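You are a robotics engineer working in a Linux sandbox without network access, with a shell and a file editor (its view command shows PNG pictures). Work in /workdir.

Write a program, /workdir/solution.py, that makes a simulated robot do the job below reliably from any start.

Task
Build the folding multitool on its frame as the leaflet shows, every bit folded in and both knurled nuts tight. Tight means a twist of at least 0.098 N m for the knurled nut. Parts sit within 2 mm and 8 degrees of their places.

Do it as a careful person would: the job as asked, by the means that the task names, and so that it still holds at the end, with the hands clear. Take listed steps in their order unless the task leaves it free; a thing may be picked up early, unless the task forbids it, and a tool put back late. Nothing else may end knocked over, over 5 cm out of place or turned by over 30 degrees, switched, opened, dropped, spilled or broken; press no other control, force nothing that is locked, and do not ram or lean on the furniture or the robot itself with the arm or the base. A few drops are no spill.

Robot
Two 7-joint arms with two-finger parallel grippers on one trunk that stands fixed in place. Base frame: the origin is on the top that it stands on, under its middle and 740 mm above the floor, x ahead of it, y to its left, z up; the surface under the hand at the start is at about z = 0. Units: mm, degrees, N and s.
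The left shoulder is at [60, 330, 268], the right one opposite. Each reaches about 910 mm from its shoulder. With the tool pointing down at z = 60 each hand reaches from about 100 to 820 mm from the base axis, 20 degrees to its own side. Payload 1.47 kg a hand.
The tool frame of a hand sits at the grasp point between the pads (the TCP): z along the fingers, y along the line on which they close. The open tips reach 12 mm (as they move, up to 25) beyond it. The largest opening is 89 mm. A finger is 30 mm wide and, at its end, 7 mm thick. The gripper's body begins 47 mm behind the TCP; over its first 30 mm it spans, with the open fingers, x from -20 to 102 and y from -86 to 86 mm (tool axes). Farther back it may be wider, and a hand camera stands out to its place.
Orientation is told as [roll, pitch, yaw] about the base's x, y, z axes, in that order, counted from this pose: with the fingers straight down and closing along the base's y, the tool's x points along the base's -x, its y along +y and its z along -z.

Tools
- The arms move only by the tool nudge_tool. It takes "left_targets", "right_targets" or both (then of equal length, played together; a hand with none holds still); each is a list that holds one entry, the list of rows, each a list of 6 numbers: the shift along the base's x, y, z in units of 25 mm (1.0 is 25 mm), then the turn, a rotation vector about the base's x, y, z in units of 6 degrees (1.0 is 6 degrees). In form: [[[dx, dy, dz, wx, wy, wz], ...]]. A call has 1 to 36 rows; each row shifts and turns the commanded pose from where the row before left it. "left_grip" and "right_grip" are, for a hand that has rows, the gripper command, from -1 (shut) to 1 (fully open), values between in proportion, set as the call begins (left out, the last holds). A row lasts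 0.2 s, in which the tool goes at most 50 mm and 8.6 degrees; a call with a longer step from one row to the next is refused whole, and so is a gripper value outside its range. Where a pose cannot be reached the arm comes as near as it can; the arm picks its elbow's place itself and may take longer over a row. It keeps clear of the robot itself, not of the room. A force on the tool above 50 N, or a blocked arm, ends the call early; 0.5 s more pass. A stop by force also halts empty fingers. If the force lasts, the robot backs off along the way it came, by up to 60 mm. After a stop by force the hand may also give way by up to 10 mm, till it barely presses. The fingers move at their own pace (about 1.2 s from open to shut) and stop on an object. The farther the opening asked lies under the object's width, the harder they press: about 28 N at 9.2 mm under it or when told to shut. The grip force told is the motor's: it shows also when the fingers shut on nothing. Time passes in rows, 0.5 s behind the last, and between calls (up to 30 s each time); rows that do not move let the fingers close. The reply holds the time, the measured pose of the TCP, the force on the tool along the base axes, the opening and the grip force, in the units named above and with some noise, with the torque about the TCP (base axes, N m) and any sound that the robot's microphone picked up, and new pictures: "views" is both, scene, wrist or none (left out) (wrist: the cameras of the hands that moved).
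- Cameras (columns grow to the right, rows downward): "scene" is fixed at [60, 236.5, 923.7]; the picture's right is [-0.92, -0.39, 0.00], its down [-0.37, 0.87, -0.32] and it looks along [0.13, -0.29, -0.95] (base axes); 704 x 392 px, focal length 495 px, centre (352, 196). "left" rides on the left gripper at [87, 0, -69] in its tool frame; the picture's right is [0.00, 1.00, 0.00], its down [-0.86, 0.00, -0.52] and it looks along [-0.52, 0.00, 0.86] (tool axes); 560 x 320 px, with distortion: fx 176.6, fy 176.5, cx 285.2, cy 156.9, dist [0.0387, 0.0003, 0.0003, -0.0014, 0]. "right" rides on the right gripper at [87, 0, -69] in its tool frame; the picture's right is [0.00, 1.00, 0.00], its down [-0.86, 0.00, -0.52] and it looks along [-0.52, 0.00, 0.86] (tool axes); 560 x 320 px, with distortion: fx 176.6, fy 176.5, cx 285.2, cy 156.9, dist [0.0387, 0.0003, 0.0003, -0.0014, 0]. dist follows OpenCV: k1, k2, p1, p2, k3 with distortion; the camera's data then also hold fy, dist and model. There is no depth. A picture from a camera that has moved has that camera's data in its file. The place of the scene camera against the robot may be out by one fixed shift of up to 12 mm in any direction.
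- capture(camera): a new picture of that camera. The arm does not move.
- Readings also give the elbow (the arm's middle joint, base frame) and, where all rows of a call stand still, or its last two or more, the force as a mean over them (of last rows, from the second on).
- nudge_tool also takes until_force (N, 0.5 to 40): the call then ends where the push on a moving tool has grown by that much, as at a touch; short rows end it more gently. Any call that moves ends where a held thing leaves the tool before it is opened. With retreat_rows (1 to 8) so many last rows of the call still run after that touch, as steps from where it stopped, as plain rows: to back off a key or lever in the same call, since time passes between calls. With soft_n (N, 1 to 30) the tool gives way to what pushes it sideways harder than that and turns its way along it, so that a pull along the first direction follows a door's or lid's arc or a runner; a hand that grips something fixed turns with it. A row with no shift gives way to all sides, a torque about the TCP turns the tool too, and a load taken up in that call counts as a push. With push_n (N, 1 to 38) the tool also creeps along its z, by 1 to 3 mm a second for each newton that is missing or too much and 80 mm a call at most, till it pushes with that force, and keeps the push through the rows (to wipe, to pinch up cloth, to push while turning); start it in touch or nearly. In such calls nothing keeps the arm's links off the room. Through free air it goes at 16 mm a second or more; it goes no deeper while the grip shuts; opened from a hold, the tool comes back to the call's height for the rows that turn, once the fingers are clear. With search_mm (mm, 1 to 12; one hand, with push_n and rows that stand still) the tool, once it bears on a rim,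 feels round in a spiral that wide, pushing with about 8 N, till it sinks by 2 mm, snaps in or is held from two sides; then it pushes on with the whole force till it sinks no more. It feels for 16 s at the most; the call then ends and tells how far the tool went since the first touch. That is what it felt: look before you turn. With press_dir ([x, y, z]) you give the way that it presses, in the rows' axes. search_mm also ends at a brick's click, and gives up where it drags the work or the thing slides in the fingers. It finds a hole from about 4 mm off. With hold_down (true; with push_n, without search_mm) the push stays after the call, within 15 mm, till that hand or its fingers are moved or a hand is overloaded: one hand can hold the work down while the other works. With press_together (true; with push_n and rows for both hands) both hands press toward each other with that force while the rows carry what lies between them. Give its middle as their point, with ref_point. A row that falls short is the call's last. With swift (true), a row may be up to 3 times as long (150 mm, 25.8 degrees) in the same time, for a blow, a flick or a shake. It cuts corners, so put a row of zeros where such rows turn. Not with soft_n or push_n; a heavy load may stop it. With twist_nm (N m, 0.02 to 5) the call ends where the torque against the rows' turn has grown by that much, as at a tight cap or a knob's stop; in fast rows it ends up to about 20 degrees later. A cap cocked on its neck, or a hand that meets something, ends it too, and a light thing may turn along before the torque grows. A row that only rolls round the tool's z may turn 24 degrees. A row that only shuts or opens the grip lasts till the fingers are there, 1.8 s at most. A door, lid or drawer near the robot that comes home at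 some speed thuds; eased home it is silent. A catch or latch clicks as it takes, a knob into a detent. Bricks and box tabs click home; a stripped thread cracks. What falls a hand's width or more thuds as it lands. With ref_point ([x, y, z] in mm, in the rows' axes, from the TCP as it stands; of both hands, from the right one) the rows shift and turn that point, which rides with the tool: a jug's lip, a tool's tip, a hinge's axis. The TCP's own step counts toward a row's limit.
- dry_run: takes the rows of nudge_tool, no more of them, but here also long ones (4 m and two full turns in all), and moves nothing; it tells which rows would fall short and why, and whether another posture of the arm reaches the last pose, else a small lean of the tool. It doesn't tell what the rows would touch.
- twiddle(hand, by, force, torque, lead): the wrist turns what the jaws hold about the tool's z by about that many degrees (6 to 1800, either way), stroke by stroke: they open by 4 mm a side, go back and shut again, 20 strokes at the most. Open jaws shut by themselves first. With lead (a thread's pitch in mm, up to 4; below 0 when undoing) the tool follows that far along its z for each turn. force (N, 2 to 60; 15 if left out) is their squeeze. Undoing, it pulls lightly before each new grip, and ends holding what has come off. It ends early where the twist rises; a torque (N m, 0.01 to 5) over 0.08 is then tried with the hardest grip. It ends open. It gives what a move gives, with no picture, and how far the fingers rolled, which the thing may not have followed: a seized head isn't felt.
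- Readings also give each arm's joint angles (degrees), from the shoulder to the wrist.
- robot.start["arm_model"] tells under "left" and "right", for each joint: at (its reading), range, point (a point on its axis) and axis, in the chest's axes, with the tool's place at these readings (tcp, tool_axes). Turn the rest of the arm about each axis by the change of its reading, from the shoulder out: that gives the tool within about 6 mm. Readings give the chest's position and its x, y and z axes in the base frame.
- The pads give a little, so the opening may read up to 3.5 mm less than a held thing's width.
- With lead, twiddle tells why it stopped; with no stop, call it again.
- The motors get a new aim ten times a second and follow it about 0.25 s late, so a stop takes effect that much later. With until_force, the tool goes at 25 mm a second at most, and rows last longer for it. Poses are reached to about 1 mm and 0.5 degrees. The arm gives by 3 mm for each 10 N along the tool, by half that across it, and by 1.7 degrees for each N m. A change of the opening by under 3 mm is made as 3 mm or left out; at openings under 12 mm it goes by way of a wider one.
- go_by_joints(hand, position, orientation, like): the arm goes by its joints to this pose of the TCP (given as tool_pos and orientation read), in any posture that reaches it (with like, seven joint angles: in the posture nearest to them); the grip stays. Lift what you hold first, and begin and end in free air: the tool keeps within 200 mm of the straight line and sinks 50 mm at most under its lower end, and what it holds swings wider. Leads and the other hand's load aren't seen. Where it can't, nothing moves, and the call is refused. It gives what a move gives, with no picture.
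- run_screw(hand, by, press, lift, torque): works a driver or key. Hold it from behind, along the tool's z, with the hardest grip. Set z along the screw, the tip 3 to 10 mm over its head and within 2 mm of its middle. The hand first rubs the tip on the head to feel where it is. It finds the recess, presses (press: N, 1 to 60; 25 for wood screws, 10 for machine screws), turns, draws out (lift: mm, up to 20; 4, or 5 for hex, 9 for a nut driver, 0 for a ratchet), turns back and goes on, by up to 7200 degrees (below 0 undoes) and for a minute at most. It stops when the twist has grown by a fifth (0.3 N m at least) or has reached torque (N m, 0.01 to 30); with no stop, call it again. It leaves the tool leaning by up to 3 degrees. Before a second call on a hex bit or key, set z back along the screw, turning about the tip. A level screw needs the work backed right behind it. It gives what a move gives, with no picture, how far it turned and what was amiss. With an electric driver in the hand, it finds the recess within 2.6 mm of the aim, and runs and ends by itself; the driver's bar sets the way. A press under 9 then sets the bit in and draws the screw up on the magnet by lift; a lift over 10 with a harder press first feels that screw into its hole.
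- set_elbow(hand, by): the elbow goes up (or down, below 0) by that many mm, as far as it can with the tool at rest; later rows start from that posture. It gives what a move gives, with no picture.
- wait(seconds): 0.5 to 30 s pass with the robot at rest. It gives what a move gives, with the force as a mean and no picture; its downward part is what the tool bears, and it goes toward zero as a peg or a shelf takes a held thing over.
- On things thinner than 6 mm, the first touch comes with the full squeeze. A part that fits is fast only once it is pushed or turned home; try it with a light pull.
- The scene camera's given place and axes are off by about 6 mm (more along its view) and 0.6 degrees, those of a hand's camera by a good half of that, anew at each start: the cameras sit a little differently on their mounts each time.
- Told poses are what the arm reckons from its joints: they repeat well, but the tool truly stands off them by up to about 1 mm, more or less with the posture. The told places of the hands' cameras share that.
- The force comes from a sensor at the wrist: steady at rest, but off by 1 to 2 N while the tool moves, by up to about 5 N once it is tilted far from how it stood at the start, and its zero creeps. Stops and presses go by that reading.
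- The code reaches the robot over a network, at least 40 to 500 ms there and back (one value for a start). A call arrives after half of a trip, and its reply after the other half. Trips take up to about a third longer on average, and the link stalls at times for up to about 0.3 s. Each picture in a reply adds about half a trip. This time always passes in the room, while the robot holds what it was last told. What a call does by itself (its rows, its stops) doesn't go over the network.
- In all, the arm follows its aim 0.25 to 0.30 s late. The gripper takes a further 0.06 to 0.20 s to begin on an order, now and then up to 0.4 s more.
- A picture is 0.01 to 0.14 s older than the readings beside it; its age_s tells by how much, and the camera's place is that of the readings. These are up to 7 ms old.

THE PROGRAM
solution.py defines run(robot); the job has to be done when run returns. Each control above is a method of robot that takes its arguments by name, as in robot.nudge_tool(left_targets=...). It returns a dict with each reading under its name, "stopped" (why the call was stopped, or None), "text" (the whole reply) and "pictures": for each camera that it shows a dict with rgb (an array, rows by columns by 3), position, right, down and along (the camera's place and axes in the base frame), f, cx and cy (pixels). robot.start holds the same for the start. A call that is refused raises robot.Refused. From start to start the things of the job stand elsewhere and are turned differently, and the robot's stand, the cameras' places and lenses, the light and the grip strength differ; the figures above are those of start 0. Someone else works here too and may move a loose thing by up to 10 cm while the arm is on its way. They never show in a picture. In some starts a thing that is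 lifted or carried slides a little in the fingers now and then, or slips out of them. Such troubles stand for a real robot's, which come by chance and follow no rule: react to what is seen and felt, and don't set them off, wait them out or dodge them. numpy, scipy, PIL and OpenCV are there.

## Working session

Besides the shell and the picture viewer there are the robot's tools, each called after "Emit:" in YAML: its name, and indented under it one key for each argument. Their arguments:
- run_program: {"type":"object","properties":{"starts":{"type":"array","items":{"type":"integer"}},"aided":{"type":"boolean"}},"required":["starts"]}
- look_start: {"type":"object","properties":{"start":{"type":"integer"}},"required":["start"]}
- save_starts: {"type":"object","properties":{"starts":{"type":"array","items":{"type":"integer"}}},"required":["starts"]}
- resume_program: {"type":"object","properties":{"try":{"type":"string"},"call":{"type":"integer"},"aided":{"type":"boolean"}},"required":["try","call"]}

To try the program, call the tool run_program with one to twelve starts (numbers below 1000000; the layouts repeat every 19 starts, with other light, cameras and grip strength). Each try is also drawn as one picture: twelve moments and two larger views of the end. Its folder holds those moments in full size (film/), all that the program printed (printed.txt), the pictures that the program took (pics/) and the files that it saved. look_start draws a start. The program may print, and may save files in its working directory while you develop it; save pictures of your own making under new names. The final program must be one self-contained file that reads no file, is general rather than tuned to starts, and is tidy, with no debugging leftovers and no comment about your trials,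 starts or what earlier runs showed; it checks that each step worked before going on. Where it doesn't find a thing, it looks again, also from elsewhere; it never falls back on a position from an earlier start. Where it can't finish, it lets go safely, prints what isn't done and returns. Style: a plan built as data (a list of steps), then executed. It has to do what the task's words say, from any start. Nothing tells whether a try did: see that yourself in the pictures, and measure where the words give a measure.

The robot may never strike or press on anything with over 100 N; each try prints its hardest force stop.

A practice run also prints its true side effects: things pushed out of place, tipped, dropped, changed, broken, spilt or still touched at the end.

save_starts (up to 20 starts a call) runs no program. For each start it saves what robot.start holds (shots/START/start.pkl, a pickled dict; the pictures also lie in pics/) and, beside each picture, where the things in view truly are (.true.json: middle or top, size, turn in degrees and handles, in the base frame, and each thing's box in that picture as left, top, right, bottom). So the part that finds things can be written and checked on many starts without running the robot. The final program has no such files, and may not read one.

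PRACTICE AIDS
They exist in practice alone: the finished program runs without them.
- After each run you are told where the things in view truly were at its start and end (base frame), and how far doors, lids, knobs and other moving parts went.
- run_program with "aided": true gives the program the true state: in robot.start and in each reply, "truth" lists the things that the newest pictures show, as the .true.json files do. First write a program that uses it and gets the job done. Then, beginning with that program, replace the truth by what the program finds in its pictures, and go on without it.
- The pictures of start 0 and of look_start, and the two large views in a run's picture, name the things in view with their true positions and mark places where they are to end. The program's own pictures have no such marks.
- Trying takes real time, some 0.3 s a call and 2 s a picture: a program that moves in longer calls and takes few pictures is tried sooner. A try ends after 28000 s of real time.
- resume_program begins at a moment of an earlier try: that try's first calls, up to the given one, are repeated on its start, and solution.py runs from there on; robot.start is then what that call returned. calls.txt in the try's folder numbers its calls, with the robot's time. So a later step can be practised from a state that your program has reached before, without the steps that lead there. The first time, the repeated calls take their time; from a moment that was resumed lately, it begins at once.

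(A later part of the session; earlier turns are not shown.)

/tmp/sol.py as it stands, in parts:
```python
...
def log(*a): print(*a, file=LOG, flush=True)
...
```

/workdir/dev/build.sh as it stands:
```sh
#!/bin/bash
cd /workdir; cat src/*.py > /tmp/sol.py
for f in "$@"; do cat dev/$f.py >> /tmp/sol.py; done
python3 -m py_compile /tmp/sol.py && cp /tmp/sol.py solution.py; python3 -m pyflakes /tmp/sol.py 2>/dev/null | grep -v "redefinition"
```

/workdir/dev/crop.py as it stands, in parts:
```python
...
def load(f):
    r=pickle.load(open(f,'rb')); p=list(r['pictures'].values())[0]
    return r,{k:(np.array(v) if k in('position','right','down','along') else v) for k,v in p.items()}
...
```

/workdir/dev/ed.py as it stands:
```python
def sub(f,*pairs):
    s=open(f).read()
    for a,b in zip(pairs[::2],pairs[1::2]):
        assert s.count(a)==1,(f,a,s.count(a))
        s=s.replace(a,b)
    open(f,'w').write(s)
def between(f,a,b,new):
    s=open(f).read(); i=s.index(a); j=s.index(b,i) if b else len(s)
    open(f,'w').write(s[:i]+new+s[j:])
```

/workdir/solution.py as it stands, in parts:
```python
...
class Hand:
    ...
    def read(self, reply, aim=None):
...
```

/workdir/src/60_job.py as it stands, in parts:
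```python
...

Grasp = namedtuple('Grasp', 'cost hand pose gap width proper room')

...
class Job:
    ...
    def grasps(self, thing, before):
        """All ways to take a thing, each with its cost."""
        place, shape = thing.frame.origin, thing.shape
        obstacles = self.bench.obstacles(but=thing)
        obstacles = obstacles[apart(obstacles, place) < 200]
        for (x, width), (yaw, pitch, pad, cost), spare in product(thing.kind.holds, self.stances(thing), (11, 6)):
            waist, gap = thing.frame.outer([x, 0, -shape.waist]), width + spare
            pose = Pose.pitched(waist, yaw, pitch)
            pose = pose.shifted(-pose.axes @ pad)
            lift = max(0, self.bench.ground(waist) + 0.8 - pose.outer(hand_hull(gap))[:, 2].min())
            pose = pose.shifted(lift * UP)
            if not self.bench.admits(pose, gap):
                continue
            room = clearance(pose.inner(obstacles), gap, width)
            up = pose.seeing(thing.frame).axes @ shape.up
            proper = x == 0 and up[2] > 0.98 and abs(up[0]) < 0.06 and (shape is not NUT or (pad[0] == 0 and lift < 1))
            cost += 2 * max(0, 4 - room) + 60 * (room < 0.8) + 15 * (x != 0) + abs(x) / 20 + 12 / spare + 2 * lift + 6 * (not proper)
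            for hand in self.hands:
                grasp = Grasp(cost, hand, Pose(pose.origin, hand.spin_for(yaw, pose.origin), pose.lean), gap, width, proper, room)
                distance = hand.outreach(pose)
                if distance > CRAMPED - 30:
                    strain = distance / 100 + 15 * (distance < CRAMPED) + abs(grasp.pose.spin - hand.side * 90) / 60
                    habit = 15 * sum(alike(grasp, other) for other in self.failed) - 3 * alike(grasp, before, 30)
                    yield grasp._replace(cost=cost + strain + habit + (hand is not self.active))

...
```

```bash
cd /workdir; grep -n "^== \|TROUBLE\|GRASP\|MEAS nut\|LETGO\|STOCK\|NOREACH\|UNWIND" runs/048_start118/log.txt | sed -n '/start_nut/,$p' | cut -c1-190 | head -75
```

```text
697:== start_nut 1
698:GRASP right [178.26  43.62   6.  ] -91 lean 0 gap 22 cost 4.4 True
705:MEAS nut 1 True 1.90 [176.33  40.39  10.5 ] y0.0 t0.0 [80, 81] TRUE [176.0, 40.0, 5.0] y-53.0 t180
708:  NOREACH right 5 [184.  36.  13.] -212 [-29. -47.   0.] right hand would fall short: row 9, 10, 11, 12 (row 9: the arm would meet the other arm; short by 75.0 mm and 0.0 degrees; anothe
709:  NOREACH right 5 [184.  36.  13.] -212 [-29. -47.   0.] right hand would fall short: row 8, 9, 10, 11, 12 (row 8: the arm would meet the other arm; short by 6.0 mm and 24.0 degrees; ano
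710:  NOREACH right 3 [182.  34.  13.] -227 [-40. -37.   0.] right hand would fall short: row 5, 6, 7 (row 5: the arm would meet the other arm; short by 116.0 mm and 21.0 degrees; another po
711:  NOREACH right 5 [182.  34.  13.] -227 [-40. -37.   0.] right hand would fall short: row 9, 10, 11, 12 (row 9: the arm would meet the other arm; short by 68.0 mm and 0.0 degrees; anothe
712:  NOREACH right 5 [182.  34.  13.] -227 [-40. -37.   0.] right hand would fall short: row 9, 10, 11, 12, 13 (row 9: the arm would meet the other arm; short by 4.0 mm and 17.0 degrees; an
713:  NOREACH left 3 [181.  48.  13.] 238 [ 47. -29.   0.] left hand would fall short: row 5, 6, 7 (row 5: the arm would meet the other arm; short by 78.0 mm and 18.0 degrees; another postur
714:  NOREACH left 5 [181.  48.  13.] 238 [ 47. -29.   0.] left hand would fall short: row 9, 10, 11, 12 (row 9: the arm would meet the other arm; short by 48.0 mm and 0.0 degrees; another p
715:  NOREACH left 5 [181.  48.  13.] 238 [ 47. -29.   0.] left hand would fall short: row 9, 10, 11, 12, 13 (row 9: the arm would meet the other arm; short by 4.0 mm and 19.0 degrees; anoth
716:  NOREACH left 5 [181.  48.  13.] 238 [ 47. -29.   0.] left hand would fall short: row 9, 10, 11 (row 9: the arm would meet the other arm; short by 99.0 mm and 0.0 degrees; another postu
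717:  NOREACH right 3 [180.  33.  13.] -242 [-49. -26.   0.] right hand would fall short: row 4, 5, 6, 7 (row 4: the arm would meet the other arm; short by 14.0 mm and 3.0 degrees; no clear 
718:  NOREACH right 3 [178.  32.  13.] -257 [-54. -12.   0.] right hand would fall short: row 5, 6, 7 (row 5: the arm would meet the other arm; short by 99.0 mm and 22.0 degrees; no clear po
719:  NOREACH left 3 [179.  49.  13.] 253 [ 53. -16.   0.] left hand would fall short: row 5, 6, 7 (row 5: the arm would meet the robot's body; short by 84.0 mm and 20.0 degrees; another pos
720:  NOREACH left 5 [179.  49.  13.] 253 [ 53. -16.   0.] left hand would fall short: row 10, 11, 12 (row 10: the arm would meet the other arm; short by 89.0 mm and 0.0 degrees; another pos
721:  NOREACH left 5 [179.  49.  13.] 253 [ 53. -16.   0.] left hand would fall short: row 10, 11, 12, 13 (row 10: the arm would meet the other arm; short by 48.0 mm and 0.0 degrees; another
722:  NOREACH left 5 [179.  49.  13.] 253 [ 53. -16.   0.] left hand would fall short: row 8, 9, 10, 11 (row 8: the arm would meet the other arm; short by 12.0 mm and 0.0 degrees; another po
723:  NOREACH left 3 [177.  49.  13.] 268 [55. -2.  0.] left hand would fall short: row 5, 6 (row 5: the arm would meet the other arm; short by 10.0 mm and 3.0 degrees; another posture of th
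724:  NOREACH left 5 [177.  49.  13.] 268 [55. -2.  0.] left hand would fall short: row 11, 12 (row 11: the arm would meet the other arm; short by 10.0 mm and 0.0 degrees; another posture of
725:  NOREACH left 5 [177.  49.  13.] 268 [55. -2.  0.] left hand would fall short: row 10, 11, 12, 13, 14 (row 10: the arm is stretched; short by 3.0 mm and 14.0 degrees; another posture of
726:  NOREACH left 5 [177.  49.  13.] 268 [55. -2.  0.] left hand would fall short: row 10, 11 (row 10: the arm would meet the other arm; short by 23.0 mm and 0.0 degrees; another posture of
727:  NOREACH right 3 [177.  49.  13.] -92 [55. -2.  0.] right hand would fall short: row 3, 4, 5, 6 (row 3: joint 2, 4 at its end (1 is at the shoulder); short by 31.0 mm and 6.0 degrees; a
728:  NOREACH right 5 [177.  49.  13.] -92 [55. -2.  0.] right hand would fall short: row 9 (row 9: the arm would meet the robot's body; short by 18.0 mm and 0.0 degrees; another posture of 
729:GRASP right [176.65  48.99  13.09] -92 lean 55 gap 22 cost 28.7 False
730:  NOREACH right 3 [173. -58.  88.] -92 [55. -2.  0.] right hand would fall short: row 3, 4 (row 3: joint 2, 4 at its end (1 is at the shoulder); short by 31.0 mm and 6.0 degrees; no clea
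732:  NOREACH right 3 [173. -58.  88.] -92 [55. -2.  0.] right hand would fall short: row 3, 4 (row 3: joint 2, 4 at its end (1 is at the shoulder); short by 31.0 mm and 6.0 degrees; no clea
733:TROUBLE the right arm finds no way to [173. -58.  88.]
734:== recover the right arm finds no way to [173. -58.  88.]
735:== start_nut 1
736:  NOREACH right 5 [184.  36.  13.] -212 [-29. -47.   0.] right hand would fall short: row 9, 10, 11, 12 (row 9: the arm would meet the other arm; short by 77.0 mm and 0.0 degrees; anothe
737:  NOREACH right 5 [184.  36.  13.] -212 [-29. -47.   0.] right hand would fall short: row 8, 9, 10, 11, 12 (row 8: the arm would meet the other arm; short by 6.0 mm and 24.0 degrees; ano
738:  NOREACH left 3 [181.  48.  13.] 238 [ 47. -29.   0.] left hand would fall short: row 5, 6, 7 (row 5: the arm would meet the other arm; short by 78.0 mm and 18.0 degrees; another postur
739:  NOREACH left 5 [181.  48.  13.] 238 [ 47. -29.   0.] left hand would fall short: row 9, 10, 11, 12 (row 9: the arm would meet the other arm; short by 48.0 mm and 0.0 degrees; another p
740:  NOREACH left 5 [181.  48.  13.] 238 [ 47. -29.   0.] left hand would fall short: row 9, 10, 11, 12, 13 (row 9: the arm would meet the other arm; short by 4.0 mm and 19.0 degrees; anoth
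741:  NOREACH left 5 [181.  48.  13.] 238 [ 47. -29.   0.] left hand would fall short: row 9, 10, 11 (row 9: the arm would meet the other arm; short by 99.0 mm and 0.0 degrees; another postu
742:  NOREACH right 3 [182.  34.  13.] -227 [-40. -37.   0.] right hand would fall short: row 5, 6, 7 (row 5: the arm would meet the other arm; short by 116.0 mm and 21.0 degrees; another po
743:  NOREACH right 5 [182.  34.  13.] -227 [-40. -37.   0.] right hand would fall short: row 9, 10, 11, 12 (row 9: the arm would meet the other arm; short by 68.0 mm and 0.0 degrees; anothe
744:  NOREACH right 5 [182.  34.  13.] -227 [-40. -37.   0.] right hand would fall short: row 9, 10, 11, 12, 13 (row 9: the arm would meet the other arm; short by 4.0 mm and 17.0 degrees; an
745:  NOREACH right 3 [180.  33.  13.] -242 [-49. -26.   0.] right hand would fall short: row 4, 5, 6, 7 (row 4: the arm would meet the other arm; short by 14.0 mm and 3.0 degrees; no clear 
746:  NOREACH left 3 [179.  49.  13.] 253 [ 53. -16.   0.] left hand would fall short: row 5, 6, 7 (row 5: the arm would meet the robot's body; short by 84.0 mm and 20.0 degrees; another pos
747:  NOREACH left 5 [179.  49.  13.] 253 [ 53. -16.   0.] left hand would fall short: row 10, 11, 12 (row 10: the arm would meet the other arm; short by 89.0 mm and 0.0 degrees; another pos
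748:  NOREACH left 5 [179.  49.  13.] 253 [ 53. -16.   0.] left hand would fall short: row 10, 11, 12, 13 (row 10: the arm would meet the other arm; short by 48.0 mm and 0.0 degrees; another
749:  NOREACH left 5 [179.  49.  13.] 253 [ 53. -16.   0.] left hand would fall short: row 8, 9, 10, 11 (row 8: the arm would meet the other arm; short by 12.0 mm and 0.0 degrees; another po
750:  NOREACH right 3 [178.  32.  13.] -257 [-54. -12.   0.] right hand would fall short: row 5, 6, 7 (row 5: the arm would meet the other arm; short by 99.0 mm and 22.0 degrees; no clear po
751:  NOREACH left 3 [177.  49.  13.] 268 [55. -2.  0.] left hand would fall short: row 5, 6 (row 5: the arm would meet the other arm; short by 10.0 mm and 3.0 degrees; another posture of th
752:  NOREACH left 5 [177.  49.  13.] 268 [55. -2.  0.] left hand would fall short: row 11, 12 (row 11: the arm would meet the other arm; short by 10.0 mm and 0.0 degrees; another posture of
753:  NOREACH left 5 [177.  49.  13.] 268 [55. -2.  0.] left hand would fall short: row 10, 11, 12, 13, 14 (row 10: the arm is stretched; short by 3.0 mm and 14.0 degrees; another posture of
754:  NOREACH left 5 [177.  49.  13.] 268 [55. -2.  0.] left hand would fall short: row 10, 11 (row 10: the arm would meet the other arm; short by 23.0 mm and 0.0 degrees; another posture of
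755:GRASP right [180.63  47.25  10.44] -122 lean 40 gap 27 cost 32.9 False
764:MEAS nut 1 True 1.86 [176.54  40.7   10.5 ] y0.0 t0.0 [82, 83] TRUE [176.0, 40.0, 5.0] y-53.0 t180
769:  NOREACH right 5 [184.  36.  13.] -212 [-29. -47.   0.] right hand would fall short: row 9, 10, 11, 12 (row 9: the arm would meet the other arm; short by 74.0 mm and 0.0 degrees; anothe
770:  NOREACH right 5 [184.  36.  13.] -212 [-29. -47.   0.] right hand would fall short: row 8, 9, 10, 11, 12 (row 8: the arm would meet the other arm; short by 6.0 mm and 24.0 degrees; ano
771:  NOREACH right 3 [182.  34.  13.] -227 [-40. -37.   0.] right hand would fall short: row 5, 6, 7 (row 5: the arm would meet the other arm; short by 115.0 mm and 21.0 degrees; another po
772:  NOREACH right 5 [182.  34.  13.] -227 [-40. -37.   0.] right hand would fall short: row 9, 10, 11, 12 (row 9: the arm would meet the other arm; short by 68.0 mm and 0.0 degrees; anothe
773:  NOREACH right 5 [182.  34.  13.] -227 [-40. -37.   0.] right hand would fall short: row 9, 10, 11, 12, 13 (row 9: the arm would meet the other arm; short by 4.0 mm and 18.0 degrees; an
774:  NOREACH left 3 [181.  48.  13.] 238 [ 47. -29.   0.] left hand would fall short: row 5, 6, 7 (row 5: the arm would meet the other arm; short by 74.0 mm and 17.0 degrees; another postur
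775:  NOREACH left 5 [181.  48.  13.] 238 [ 47. -29.   0.] left hand would fall short: row 9, 10, 11, 12 (row 9: the arm would meet the other arm; short by 34.0 mm and 0.0 degrees; another p
776:  NOREACH left 5 [181.  48.  13.] 238 [ 47. -29.   0.] left hand would fall short: row 9, 10, 11, 12, 13 (row 9: the arm would meet the other arm; short by 2.0 mm and 9.0 degrees; anothe
777:  NOREACH left 5 [181.  48.  13.] 238 [ 47. -29.   0.] left hand would fall short: row 9, 10, 11 (row 9: the arm would meet the other arm; short by 97.0 mm and 0.0 degrees; another postu
778:  NOREACH right 3 [181.  33.  13.] -242 [-49. -26.   0.] right hand would fall short: row 4, 5, 6, 7 (row 4: the arm would meet the robot's body; short by 30.0 mm and 6.0 degrees; no cle
779:  NOREACH right 3 [178.  32.  13.] -257 [-54. -12.   0.] right hand would fall short: row 5, 6, 7 (row 5: the arm would meet the other arm; short by 99.0 mm and 22.0 degrees; no clear po
780:  NOREACH left 3 [179.  49.  13.] 253 [ 53. -16.   0.] left hand would fall short: row 5, 6, 7 (row 5: the arm would meet the robot's body; short by 87.0 mm and 22.0 degrees; another pos
781:  NOREACH left 5 [179.  49.  13.] 253 [ 53. -16.   0.] left hand would fall short: row 10, 11, 12 (row 10: the arm would meet the other arm; short by 81.0 mm and 0.0 degrees; another pos
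782:  NOREACH left 5 [179.  49.  13.] 253 [ 53. -16.   0.] left hand would fall short: row 10, 11, 12, 13 (row 10: the arm would meet the other arm; short by 47.0 mm and 0.0 degrees; another
783:  NOREACH left 5 [179.  49.  13.] 253 [ 53. -16.   0.] left hand would fall short: row 9, 10, 11 (row 9: the arm would meet the other arm; short by 97.0 mm and 0.0 degrees; another postu
784:GRASP left [170.24  34.83  13.09] 43 lean 55 gap 22 cost 19.2 False
792:MEAS nut 1 True 1.92 [175.77  40.5   10.5 ] y0.0 t0.0 [84, 85] TRUE [176.0, 40.0, 5.0] y-53.0 t180
796:  NOREACH left 3 [180.  48.  13.] 238 [ 47. -29.   0.] left hand would fall short: row 5, 6, 7 (row 5: the arm would meet the other arm; short by 74.0 mm and 17.0 degrees; another postur
797:  NOREACH left 5 [180.  48.  13.] 238 [ 47. -29.   0.] left hand would fall short: row 9, 10, 11, 12 (row 9: the arm would meet the other arm; short by 34.0 mm and 0.0 degrees; another p
798:  NOREACH left 5 [180.  48.  13.] 238 [ 47. -29.   0.] left hand would fall short: row 9, 10, 11, 12, 13 (row 9: the arm would meet the other arm; short by 2.0 mm and 8.0 degrees; anothe
799:  NOREACH left 5 [180.  48.  13.] 238 [ 47. -29.   0.] left hand would fall short: row 9, 10, 11 (row 9: the arm would meet the other arm; short by 97.0 mm and 0.0 degrees; another postu
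800:GRASP left [169.48  34.64  13.09] 43 lean 55 gap 22 cost 14.6 False
816:LETGO nut foot 19.7 F [0.4, -0.2, 1.1]
823:GRASP right [397.32 -51.21  13.4 ] -45 lean 0 gap 27 cost 13.2 False
```

```bash
cd /workdir; grep -n "^== \|TROUBLE\|GRASP\|MEAS nut\|LETGO\|STOCK\|UNWIND" runs/048_start125/log.txt | sed -n '/start_nut -1/,$p' | cut -c1-190 | head -30; grep -n "PROT" runs/048_start120/log.txt
```

```text
717:== start_nut -1
797:TROUBLE the nut lies out of reach
798:== recover the nut lies out of reach
799:== start_nut -1
818:STOCK [('nut', 0.38, 153, -328)]
849:STOCK [('nut', 0.4, 154, -333), ('nut', 0.17, 208, -29)]
859:GRASP right [ 145.68 -332.99   13.25] -182 lean -32 gap 27 cost 22.2 False
869:MEAS nut 0 True 1.84 [ 149.51 -332.3    10.5 ] y0.0 t0.0 [90, 91] TRUE [150.0, -332.0, 5.0] y1.0 t0
891:GRASP right [ 144.31 -332.17   13.09] -1 lean 55 gap 27 cost 25.2 False
901:MEAS nut 0 True 1.91 [ 149.34 -332.53   10.5 ] y0.0 t0.0 [92, 93] TRUE [150.0, -332.0, 5.0] y1.0 t0
910:GRASP right [ 144.14 -332.38   13.09] -2 lean 55 gap 27 cost 22.2 False
925:UNWIND right [ 168.  -17. -109.  114.  -19.   61.  -22.] [ 168.  -17. -109.  114.  -19.   61.  -22.]
930:LETGO nut foot 9.8 F [0.0, -0.2, 0.0]
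934:GRASP right [349.32 -21.16  10.5 ] -120 lean 0 gap 27 cost 3.9 True
941:MEAS nut 0 True 1.82 [348.89 -19.67  19.5 ] y0.0 t0.0 [94, 95] TRUE [349.0, -20.0, 14.0] y-90.0 t0
942:GRASP right [348.89 -19.67  10.5 ] -120 lean 0 gap 27 cost 0.9 True
969:== tighten -1
999:== check_bits
1010:== withdraw
652:PROT 0.28 -1 71 b1 g0 r1 p0 o0
656:PROT 0.86 1 72 b1 g0 r1 p0 o0
874:PROT 0.21 -1 85 b1 g-1 r1 p-1 o5
878:PROT 0.59 1 86 b1 g-1 r1 p-1 o5
```

```bash
cd /workdir; awk 'NR>800' runs/048_start118/log.txt | grep -n "^== \|TROUBLE\|GRASP\|MEAS nut\|LETGO\|STOCK\|UNWIND" | cut -c1-170 | head -60; sed -n 690,875p runs/048_start120/log.txt | sed 's/ E \[.*J \[[^]]*\]//' | grep -n "^==\|rolled\|ON \|FELT\|stopped" | cut -c1-220
```

```text
16:LETGO nut foot 19.7 F [0.4, -0.2, 1.1]
23:GRASP right [397.32 -51.21  13.4 ] -45 lean 0 gap 27 cost 13.2 False
30:MEAS nut 2 True 1.56 [402.35 -55.67  36.8 ] y135.0 t0.0 [86, 87] TRUE [403.0, -56.0, 17.0] y45.0 t90
31:GRASP right [395.28 -48.6   25.4 ] -45 lean 0 gap 27 cost 9.2 False
39:TROUBLE the fingers missed the nut
40:== recover the fingers missed the nut
44:== start_nut 1
46:GRASP left [395.28 -48.6   25.4 ] -45 lean 0 gap 27 cost 15.4 False
54:MEAS nut 2 True 1.53 [401.71 -56.09  36.8 ] y134.3 t0.0 [88, 89] TRUE [403.0, -56.0, 17.0] y45.0 t90
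55:GRASP left [394.72 -48.94  25.4 ] -46 lean 0 gap 27 cost 11.4 False
65:TROUBLE the fingers missed the nut
66:== recover the fingers missed the nut
70:== start_nut 1
73:GRASP right [401.71 -56.09  25.4 ] -46 lean 0 gap 27 cost 23.2 False
80:MEAS nut 2 True 1.61 [402.82 -55.48  24.8 ] y136.1 t0.0 [90, 91] TRUE [403.0, -56.0, 17.0] y45.0 t90
81:GRASP right [402.82 -55.48  13.4 ] -44 lean 0 gap 27 cost 19.3 False
91:TROUBLE the nut slipped out of the fingers
92:== recover the nut slipped out of the fingers
114:STOCK [('nut', 0.85, 433, -293), ('nut', 0.74, 407, -56)]
115:== start_nut 1
116:GRASP left [407.29 -56.41   9.8 ] 90 lean 0 gap 27 cost 18.0 False
123:MEAS nut 2 True 1.60 [401.9  -55.81  24.8 ] y-43.4 t0.0 [97, 98] TRUE [403.0, -56.0, 17.0] y46.0 t90
124:GRASP left [409.17 -62.68  13.4 ] 137 lean 0 gap 27 cost 13.1 False
131:MEAS nut 2 True 1.65 [402.16 -55.63  24.8 ] y-43.1 t0.0 [99, 100] TRUE [403.0, -56.0, 17.0] y46.0 t90
132:GRASP left [409.46 -62.46  13.4 ] 137 lean 0 gap 27 cost 10.1 False
147:LETGO nut foot 13.4 F [0.5, 0.2, 1.5]
151:GRASP left [415.61 -48.61  10.5 ] 90 lean 0 gap 27 cost 4.4 True
158:MEAS nut 1 True 1.89 [415.94 -51.71  19.5 ] y0.0 t0.0 [101, 102] TRUE [416.0, -52.0, 14.0] y-15.0 t180
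159:GRASP left [415.94 -60.31  22.09] 90 lean 55 gap 27 cost 11.0 False
173:LETGO nut foot 20.9 F [0.6, -0.1, 0.8]
177:GRASP left [404.23 -59.17  13.4 ] -45 lean 0 gap 27 cost 24.5 False
187:MEAS nut 2 True 1.64 [402.86 -55.95  24.8 ] y135.5 t0.0 [103, 104] TRUE [404.0, -56.0, 17.0] y46.0 t90
188:GRASP left [402.86 -55.95  13.4 ] -44 lean 0 gap 27 cost 21.5 False
207:LETGO nut foot 20.0 F [0.7, 0.1, 1.4]
211:GRASP left [415.41 -47.71  10.5 ] 90 lean 0 gap 27 cost 4.4 True
218:MEAS nut 0 True 1.85 [416.45 -49.3   19.5 ] y0.0 t0.0 [105, 106] TRUE [417.0, -49.0, 14.0] y-165.0 t0
219:GRASP left [416.45 -49.3   10.5 ] 90 lean 0 gap 27 cost 1.4 True
247:== tighten 1
274:== start_nut -1
276:GRASP right [ 433.87 -293.59    9.8 ] -90 lean 0 gap 27 cost 17.5 False
283:MEAS nut 0 True 1.83 [ 432.48 -293.9    19.5 ] y0.0 t0.0 [108, 109] TRUE [432.0, -294.0, 14.0] y58.0 t0
284:GRASP right [ 432.48 -293.9    10.5 ] -90 lean 0 gap 27 cost -0.1 True
312:== tighten -1
341:== check_bits
352:== withdraw
3:    r t1103 [310.8  32.9  64.1] -90.0 [0.1 0.1] F [-0.2, -0.6, 1.1] M [0.04, 0.02, -0.02] g 15.5 27.8 stopped in row 8 (right hand): the force on the tool changed by as much as was asked; the 
4:ON nut miss [ 0.47 -0.07 -1.7 ]
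5:    r t1133 [310.6  32.5  62.9] -270.1 [-0.1  0.3] F [0.4, -0.2, 0.2] M [0.05, 0.04, -0.01] g 24.4 0.0  fingers rolled: 540.0
10:== tighten 1
19:    r t1190 [311.   32.6  59.2] -270.1 [ 0.1 -0.2] F [0.2, -0.4, 0.3] M [0.07, 0.02, -0.01] g 24.4 0.0  fingers rolled: 540.0
21:    r t1231 [310.6  34.4  60.7] -270.2 [0.  0.7] F [0.3, -0.4, 0.3] M [0.08, 0.03, -0.01] g 24.4 0.1  fingers rolled: 540.0
23:    r t1279 [309.8  32.3  59.8] -195.0 [-0.2  0.3] F [0.3, -0.3, 0.3] M [0.05, 0.04, -0.02] g 24.4 0.0 the twist at the wrist rose to the torque asked for fingers rolled: 491.0
25:    r t1297 [310.   32.5  60.6] -200.4 [ 0.2 -0.1] F [0.5, -0.2, 0.5] M [0.04, 0.07, -0.03] g 24.4 0.1 the twist at the wrist rose to the torque asked for fingers rolled: 36.0
27:    r t1310 [310.   32.4  60.5] -204.5 [ 0.1 -0.2] F [0.2, -0.4, 0.3] M [0.08, 0.02, -0.01] g 24.4 0.2 the twist at the wrist rose to the torque asked for fingers rolled: 1.0
35:    r t1324 [310.   32.9  68.7] -204.4 [ 0.1 -0.2] F [0.0, -0.7, 1.1] M [0.08, 0.02, -0.01] g 0.0 22.0 stopped in row 7 (right hand): the force on the tool changed by as much as was asked; the 
38:FELT 68.70019190857501
39:== start_nut -1
147:    l t1525 [310.7 -41.5  64.2] 90.1 [0.1 0.2] F [-1.3, -0.9, 0.4] M [0.2, -0.14, -0.02] g 15.2 28.5 stopped in row 8 (left hand): the force on the tool changed by as much as was asked; the c
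148:ON nut miss [-0.03 -0.07 -1.5 ]
149:    l t1564 [309.1 -41.9  62.9] 90.0 [-0.1  0.4] F [-0.9, -1.3, -0.4] M [0.19, -0.13, -0.01] g 24.4 0.0  fingers rolled: 540.0
154:== tighten -1
161:    l t1622 [309.9 -41.8  62.2] 89.9 [-0.3 -0.1] F [-1.2, -1.4, 0.0] M [0.21, -0.18, -0.01] g 24.4 0.1  fingers rolled: 540.0
163:    l t1664 [310.4 -41.4  61.8] 89.9 [-0.  -0.6] F [-1.1, -1.5, 0.3] M [0.23, -0.18, -0.01] g 24.1 0.1  fingers rolled: 540.0
165:    l t1712 [311.3 -41.3  60.9] 98.3 [-0.4 -0.9] F [-1.2, -1.2, -0.3] M [0.18, -0.18, -0.02] g 24.4 0.0 the twist at the wrist rose to the torque asked for fingers rolled: 520.0
167:    l t1727 [309.4 -41.3  60.8] 71.0 [0.2 0.2] F [-1.3, -1.2, -0.2] M [0.17, -0.2, -0.02] g 24.1 0.0 the twist at the wrist rose to the torque asked for fingers rolled: 10.0
169:    l t1740 [309.6 -41.4  60.9] 67.7 [0.1 0.1] F [-1.2, -1.0, -0.2] M [0.15, -0.18, -0.02] g 24.1 0.1 the twist at the wrist rose to the torque asked for fingers rolled: 1.0
177:    l t1754 [310.4 -41.3  67.7] 67.7 [0.1 0.1] F [-1.5, -1.3, 0.1] M [0.25, -0.2, -0.01] g 0.0 22.3 stopped in row 7 (left hand): the force on the tool changed by as much as was asked; the c
180:FELT 67.70007676351185
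181:== check_bits
```

```bash
cd /workdir; cat dev/t_yaw2.py; python3 dev/t_yaw2.py '03[0-7]*' 2>&1 | cut -c1-120; python3 dev/t_yaw2.py '041*' | cut -c1-120
```

```text
import sys,glob,pickle,re
for d in sorted(glob.glob('/workdir/runs/'+sys.argv[1])):
    ph=None; P={}; search=0
    for l in open(d+'/log.txt'):
        if l.startswith('== thread plate') and ph is None: ph='pre'
        if l.startswith('SEARCH') and ph=='pre': search+=1
        if l.startswith('== start_nut 1'): ph='plate'
        if l.startswith('== start_nut -1'): ph='nutL'
        if l.startswith('  view') and ph:
            n=int(l.split()[1]); T=pickle.load(open(f'{d}/v{n:03d}.pkl','rb'))['truth']
            y={t['name'][0]:round((t['yaw']+180)%180-90) for t in T if 'bit' in t['name']}
            P.setdefault(ph,{}).update(y)
    if 'plate' in P: print(d[14:].ljust(12),'S' if search else ' ',' | '.join(' '.join('%3s'%P.get(p,{}).get(k,'.') for k in 'bgrpo') for p in ('pre','plate','nutL')))
032_start23      1   0   1   0   1 |   1   0   1   0   1 |   2   0   2   0   2
032_start25      0   0   0   0   0 |   0  -1   0   0   0 |   0   0   0   0   0
032_start26      1   1   1   0   1 |   1   1   1   0   1 |   1   1   1  -2   1
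032_start27     -1   0   0   0  -1 |   0   1   0   1   0 |   0   0   0  -3   0
032_start28      0   0   0   0   0 |   0   1   0   1   0 |   0   1   0   1   0
032_start29  S  -2   1  -1   1  -1 |  -2   1  -1   1  -1 |  -2   1   0   1   0
032_start30      0   0   0  -1   0 |   0  -1   0  -1   0 |   1  -4   2  -4   2
032_start31      0   0   0   0   0 |   0   0   0   0   0 |   0   0   0   0   0
032_start32  S   0  -1  -1  -1  -1 |  -1  -1  -1  -1  -1 |   1   0   0   0   0
032_start34  S   0   0   0   0   0 |   0   0   0   0   0 |   1   0   1   0   1
032_start35      1   1   1   1   1 |   1   1   1   1   1 |   0   1   0   1   0
032_start36      1   1   1   1   1 |   1   1   1   1   1 |   1   1   0   1   1
034_start38      0   0   0   0   0 |   0   0   0   0   0 |  -1   3  -1   6 -16
034_start39      0   0   0   0   0 |   0   0   0   0   0 |   1   1   1   1   1
034_start40      1   1   1   1   1 |   1   1   1   1   1 |   0   0   0   0   0
034_start41  S   0   0   0   0   0 |   1   0   1   0   1 |   0   0   0   0   0
034_start42  S   1   1   1   1   1 |   1   1   1   1   2 |   0   1   0   1   0
034_start43      0   0   0   0   0 |   0   0   0   0   0 |   1   0   1   0   1
034_start47  S   0   0   0   0   1 |  -1   0  -1   0 -26 |   .   .   .   .   .
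034_start52  S   0   0   0   0   0 |   0   0   0   0   0 |   1   0   0   0   0
034_start53  S   1   0   1   0   1 |   0  -1   0  -1   0 |   1  -1   1  -1   1
034_start55      0   1   1   1   1 |   0   1   1   1   1 |   0  -1   0  -3   2
034_start56      1   1   1   1  -1 |   1   1   1   1  -1 |   1   2   1   2  -1
034_start87     -1  -1  -1  -1   1 |   0   0   0   0   1 |   0  -1  -1  -1   1
036_start38      .   .   .   .   . |   0   0   0   0   0 |   .   .   .   .   .
037_start38      .   .   .   .   . |   0   1   0   0   0 |   .   .   .   .   .
041_start102     1   0   1   0   1 |   1   0   1   0   1 |   0  -1   1  -1   0
041_start103 S  -1  -1  -1  -1  -1 |  -1  -1  -1  -1  -1 |   0  -1  -1  -1  -1
041_start104    -1  -1   1  -1   0 |  -1  -1   1  -1   0 |  -1  -1   1  -1   0
041_start106 S   0  -1   0  -1   0 |   0  -1   0  -1   0 |   0  -1   0  -1   1
041_start109     0   0   0   0   0 |   0   0   0   0   0 |   0   0   1   0   0
041_start110    -1   0   0   0  -1 |  -1   0  -1   0  -1 |  -1   0  -1   0  -1
041_start112 S   0   0   0   0   1 |   0   0   0   0   1 |   0   0   0   0   0
041_start113     0   1  -1   1   1 |   0   1  -1   1   1 |   0   2  -1   2   0
041_start96      1   1   1   1   1 |   1   1   1   1   1 |   0   0   1   0   0
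041_start97  S   1   0   1   0   0 |   1   0   1   0   0 |   0   0   1   0   1
041_start99      0   0   0   0   0 |   0   0   0   0   0 |   0   0   0   0   0
```

```bash
cd /workdir; cat > dev/t_yaw3.py <<'E'
import sys,glob,pickle,re
for d in sorted(sum((glob.glob('/workdir/runs/'+p) for p in sys.argv[1:]),[])):
    ph=None; P={}
    for l in open(d+'/log.txt'):
        if l.startswith('== thread plate'): ph='pre'
        if l.startswith('== start_nut 1'): ph='plate'
        if l.startswith('== start_nut -1'): ph='nutL'
        if l.startswith('== tighten -1'): ph='nutR'
        if l.startswith('  view') and ph:
            n=int(l.split()[1]); T=pickle.load(open(f'{d}/v{n:03d}.pkl','rb'))['truth']
            y={t['name'][0]:round((t['yaw']+180)%180-90) for t in T if 'bit' in t['name']}
            y.update({'F':round((t['yaw']+180)%180-90) for t in T if 'frame' in t['name']})
            P.setdefault(ph,{}).update(y)
    if 'nutL' in P: print(d[14:].ljust(12),' | '.join(' '.join('%3s'%P.get(p,{}).get(k,'.') for k in 'bgrpoF') for p in ('plate','nutL','nutR')))
E
python3 dev/t_yaw3.py '032*' '034*' '041*' '048*'
```

```text
032_start23    1   0   1   0   1   0 |   2   0   2   0   2   1 |   .   .   .   .   .   .
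032_start25    0  -1   0   0   0   0 |   0   0   0   0   0   0 |   .   .   .   .   .   .
032_start26    1   1   1   0   1   0 |   1   1   1  -2   1   0 |   .   .   .   .   .   .
032_start27    0   1   0   1   0   0 |   0   0   0  -3   0   0 |   .   .   .   .   .   .
032_start28    0   1   0   1   0   0 |   0   1   0   1   0   1 |   .   .   .   .   .   .
032_start29   -2   1  -1   1  -1   0 |  -2   1   0   1   0   0 |   .   .   .   .   .   .
032_start30    0  -1   0  -1   0   0 |   1  -4   2  -4   2   0 |   .   .   .   .   .   .
032_start31    0   0   0   0   0   0 |   0   0   0   0   0   0 |   .   .   .   .   .   .
032_start32   -1  -1  -1  -1  -1   0 |   1   0   0   0   0   1 |   .   .   .   .   .   .
032_start34    0   0   0   0   0   0 |   1   0   1   0   1   1 |   .   .   .   .   .   .
032_start35    1   1   1   1   1   1 |   0   1   0   1   0   1 |   .   .   .   .   .   .
032_start36    1   1   1   1   1   1 |   1   1   0   1   1   0 |   .   .   .   .   .   .
034_start38    0   0   0   0   0   0 |  -1   3  -1   6 -16   1 |   .   .   .   .   .   .
034_start39    0   0   0   0   0   0 |   1   1   1   1   1   1 |   .   .   .   .   .   .
034_start40    1   1   1   1   1   1 |   0   0   0   0   0   0 |   .   .   .   .   .   .
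034_start41    1   0   1   0   1   0 |   0   0   0   0   0   0 |   .   .   .   .   .   .
034_start42    1   1   1   1   2   1 |   0   1   0   1   0   1 |   .   .   .   .   .   .
034_start43    0   0   0   0   0   0 |   1   0   1   0   1   1 |   .   .   .   .   .   .
034_start52    0   0   0   0   0   0 |   1   0   0   0   0   0 |   .   .   .   .   .   .
034_start53    0  -1   0  -1   0   0 |   1  -1   1  -1   1   0 |   .   .   .   .   .   .
034_start55    0   1   1   1   1   1 |   0  -1   0  -3   2   0 |   .   .   .   .   .   .
034_start56    1   1   1   1  -1   1 |   1   2   1   2  -1   1 |   .   .   .   .   .   .
034_start87    0   0   0   0   1   0 |   0  -1  -1  -1   1   0 |   .   .   .   .   .   .
041_start102   1   0   1   0   1   1 |   0  -1   1  -1   0   0 |   0  -1   1  -1   0   0
041_start103  -1  -1  -1  -1  -1   0 |   0   0   0   0   0   0 |   0  -1  -1  -1  -1   0
041_start104  -1  -1   1  -1   0   0 |  -1  -1   1  -1   0   0 |  -1  -1   1  -1   0   0
041_start106   0  -1   0  -1   0   0 |   0  -1   0  -1   1   0 |   0  -1   0  -1   1   0
041_start109   0   0   0   0   0   0 |   0   1   0   1   0   1 |   0   0   1   0   0   1
041_start110  -1   0  -1   0  -1   0 |   0   0  -1   0  -1   0 |  -1   0  -1   0  -1   0
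041_start112   0   0   0   0   1   0 |   0   0   0   0   1   0 |   0   0   0   0   0   0
041_start113   0   1  -1   1   1   0 |   0   2  -1   2   0   1 |   0   2  -1   2   0   1
041_start96    1   1   1   1   1   1 |   0   0   0   0   0   0 |   0   0   1   0   0   0
041_start97    1   0   1   0   0   1 |   0   0   1   0   1   1 |   0   0   1   0   1   1
041_start99    0   0   0   0   0   0 |   1   0   1   0   0   0 |   0   0   0   0   0   0
048_start114   1   1   1   1   0   0 |   0   0   0   0   0   0 |   1   0   0   0   0   1
048_start115   0   0   0   0   0   0 |   0   0   0   0   0   0 |   0   0   0   0   0   0
048_start118   0   1   0   1   1   0 |   0   0  -1   1   0   0 |   0   1   0   1   1   1
048_start119  -1  -1  -1  -1   0   0 |   0   0   0   0   0   0 |   0   0   0   0   0   1
048_start120   1   0   1   0   0   1 |   1  -1   1  -1   5   1 |   1  -1   1  -1   5   1
048_start121   1   1   1   1   0   1 |   0   0   0   1   0   0 |   0   1   0   1   0   0
048_start122   0   1   0  -1   0   0 |   0   1   0   0   0   0 |   1   0   0  -2   0   1
048_start123   0   0   0   0   1   0 |   0   0   0   0   1   1 |   0   0   0   0   0   0
048_start125   0   1   0   1   0   0 |   0   1   0   1   0   0 |   1   1   0   1   0   0
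048_start126   0   0   0   0   0   0 |   1   0   1   0  -1   0 |   1   0   1   0  -1   0
048_start128  -1   0   0   0   0   0 |   0   0   0   0   1   1 |   0   0   0   0   0   0
048_start131   1   0   1   0   1   0 |   1   0   1   0   1   1 |   1   0   1   0   1   0
```

```bash
cd /workdir; ls start0 start0/pics shots | head -30; python3 -c "
import json,glob
f=sorted(glob.glob('shots/*/pics/*scene*.true.json'))[0]; print(f); d=json.load(open(f)); print(json.dumps(d)[:1500])"
```

```text
shots:
0
1
10
11
12
13
14
15
16
17
18
2
3
30
4
49
5
6
68
7
8
9

start0:
pics

start0/pics:
000_left.json
000_left.png
shots/0/pics/000_scene.true.json
{"time_s": 0.0, "things": [{"name": "blue hex bit", "centre": [305.0, 214.0, 24.0], "size": [67.0, 14.0, 5.0], "yaw": -90.0, "tilt": 0, "foot_top_z": [21.0, 26.0], "box": [225, 275, 246, 311]}, {"name": "green star bit", "centre": [250.0, 113.0, 24.0], "size": [67.0, 14.0, 5.0], "yaw": -90.0, "tilt": 0, "foot_top_z": [21.0, 26.0], "box": [277, 238, 296, 271]}, {"name": "red hex bit", "centre": [195.0, 213.0, 24.0], "size": [67.0, 14.0, 5.0], "yaw": -90.0, "tilt": 0, "foot_top_z": [21.0, 26.0], "box": [281, 300, 300, 336]}, {"name": "brass spacer", "centre": [195.0, -205.0, 24.0], "size": [12.0, 12.0, 5.0], "yaw": -90.0, "tilt": 0, "foot_top_z": [21.0, 26.0], "box": [376, 119, 382, 126]}, {"name": "purple cross bit", "centre": [360.0, 114.0, 24.0], "size": [67.0, 14.0, 5.0], "yaw": -90.0, "tilt": 0, "foot_top_z": [21.0, 26.0], "box": [224, 216, 243, 248]}, {"name": "brass spacer", "centre": [243.0, -115.0, 24.0], "size": [12.0, 12.0, 5.0], "yaw": -90.0, "tilt": 0, "foot_top_z": [21.0, 26.0], "box": [337, 148, 343, 155]}, {"name": "orange hex bit", "centre": [250.0, 213.0, 24.0], "size": [67.0, 14.0, 5.0], "yaw": -90.0, "tilt": 0, "foot_top_z":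 [21.0, 26.0], "box": [253, 288, 272, 323]}, {"name": "brass spacer", "centre": [243.0, -160.0, 24.0], "size": [12.0, 12.0, 5.0], "yaw": -90.0, "tilt": 0, "foot_top_z": [21.0, 26.0], "box": [346, 129, 352, 136]}, {"name": "black side plate", "centre": [355.0, -165.0, 23.0], "size": [90.0, 16.0, 4.0], "yaw": -90.0, "tilt": 0, "foot_top_z":
```

View /workdir/runs/048_start120/film.png

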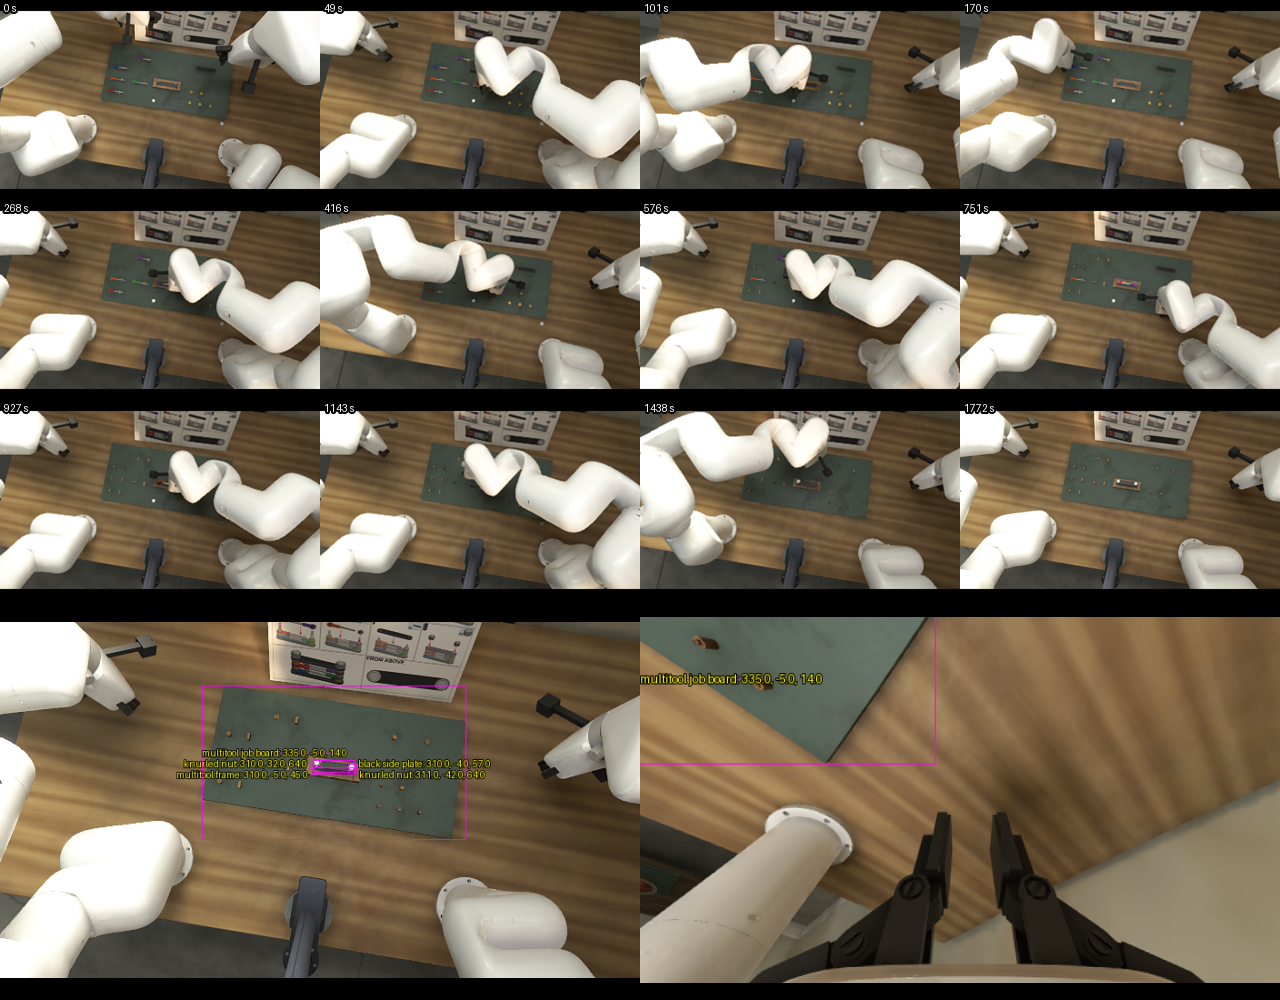

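```bash
cd /workdir; python3 - <<'E'
import sys; sys.path.insert(0,'dev')
from ed import *
sub('src/60_job.py',"""            cost += 2 * max(0, 4 - room) + 60 * (room < 0.8) + 15 * (x != 0) + abs(x) / 20 + 12 / spare + 2 * lift + 6 * (not proper)
""","""            crowding = np.interp(room, (-2, 0.4, 1.2, 4), (130, 40, 5.6, 0))
            cost += crowding + 15 * (x != 0) + abs(x) / 20 + 12 / spare + 2 * lift + 6 * (not proper)
""")
E
grep -n "\.room\b" src/*.py dev/debug.py; grep -n "Grasp(" src/*.py
```

```text
src/50_bench.py:69:        return apart(hull[:, None], COLUMNS).min() > 48 and (self.holder is None or self.room(hull).min() > 0)
src/50_bench.py:77:            free = (self.room(eye - rays * eye[2] / rays[..., 2:]) > -4) & (points[..., 0] > -30)
src/60_job.py:227:                grasp = Grasp(cost, hand, Pose(pose.origin, hand.spin_for(yaw, pose.origin), pose.lean), gap, width, proper, room)
```

```bash
cd /workdir; python3 - <<'E'
import sys; sys.path.insert(0,'dev')
from ed import *
sub('src/60_job.py',"gap width proper room')","gap width proper')","gap, width, proper, room)","gap, width, proper)")
E
dev/build.sh; python3 - <<'E'
import ast,re,collections
s=open('/workdir/solution.py').read(); t=ast.parse(s)
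names=set()
for n in ast.walk(t):
    if isinstance(n,(ast.FunctionDef,ast.ClassDef)): names.add(n.name)
    if isinstance(n,ast.Name) and isinstance(n.ctx,ast.Store): names.add(n.id)
    if isinstance(n,ast.Attribute) and isinstance(n.ctx,ast.Store): names.add(n.attr)
    if isinstance(n,ast.arg): names.add(n.arg)
w=collections.Counter(re.findall(r'\w+',s))
print([n for n in names if w[n]<2]); print(max(map(len,s.split('\n'))), len(s.split('\n')))
E
head -12 solution.py
```

```text
['run']
131 1612
from collections import namedtuple
from functools import cached_property
from itertools import product

import cv2
import numpy as np
from numpy.lib.stride_tricks import sliding_window_view
from scipy.ndimage import median_filter
from scipy.optimize import least_squares
from scipy.spatial.transform import Rotation

# Lengths are in mm, angles in degrees, places in the robot's base frame.
```

```bash
cd /workdir; python3 - <<'E'
p='src/10_base.py'; s=open(p).read()
s='''"""Builds the folding multitool: five bits and five spacers on the frame's two posts, the side plate, and two nuts.

The hand cameras are calibrated on the frame's holder and find the parts by tint and outline. Fitting goes by touch.
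The plan, a list of steps, and its execution are at the end of the file.
"""
'''+s
open(p,'w').write(s)
E
dev/build.sh; cp solution.py /tmp/final_v1.py; md5sum solution.py
```

```text
b659badc316ef1b10edb27ee3498adff  solution.py
```

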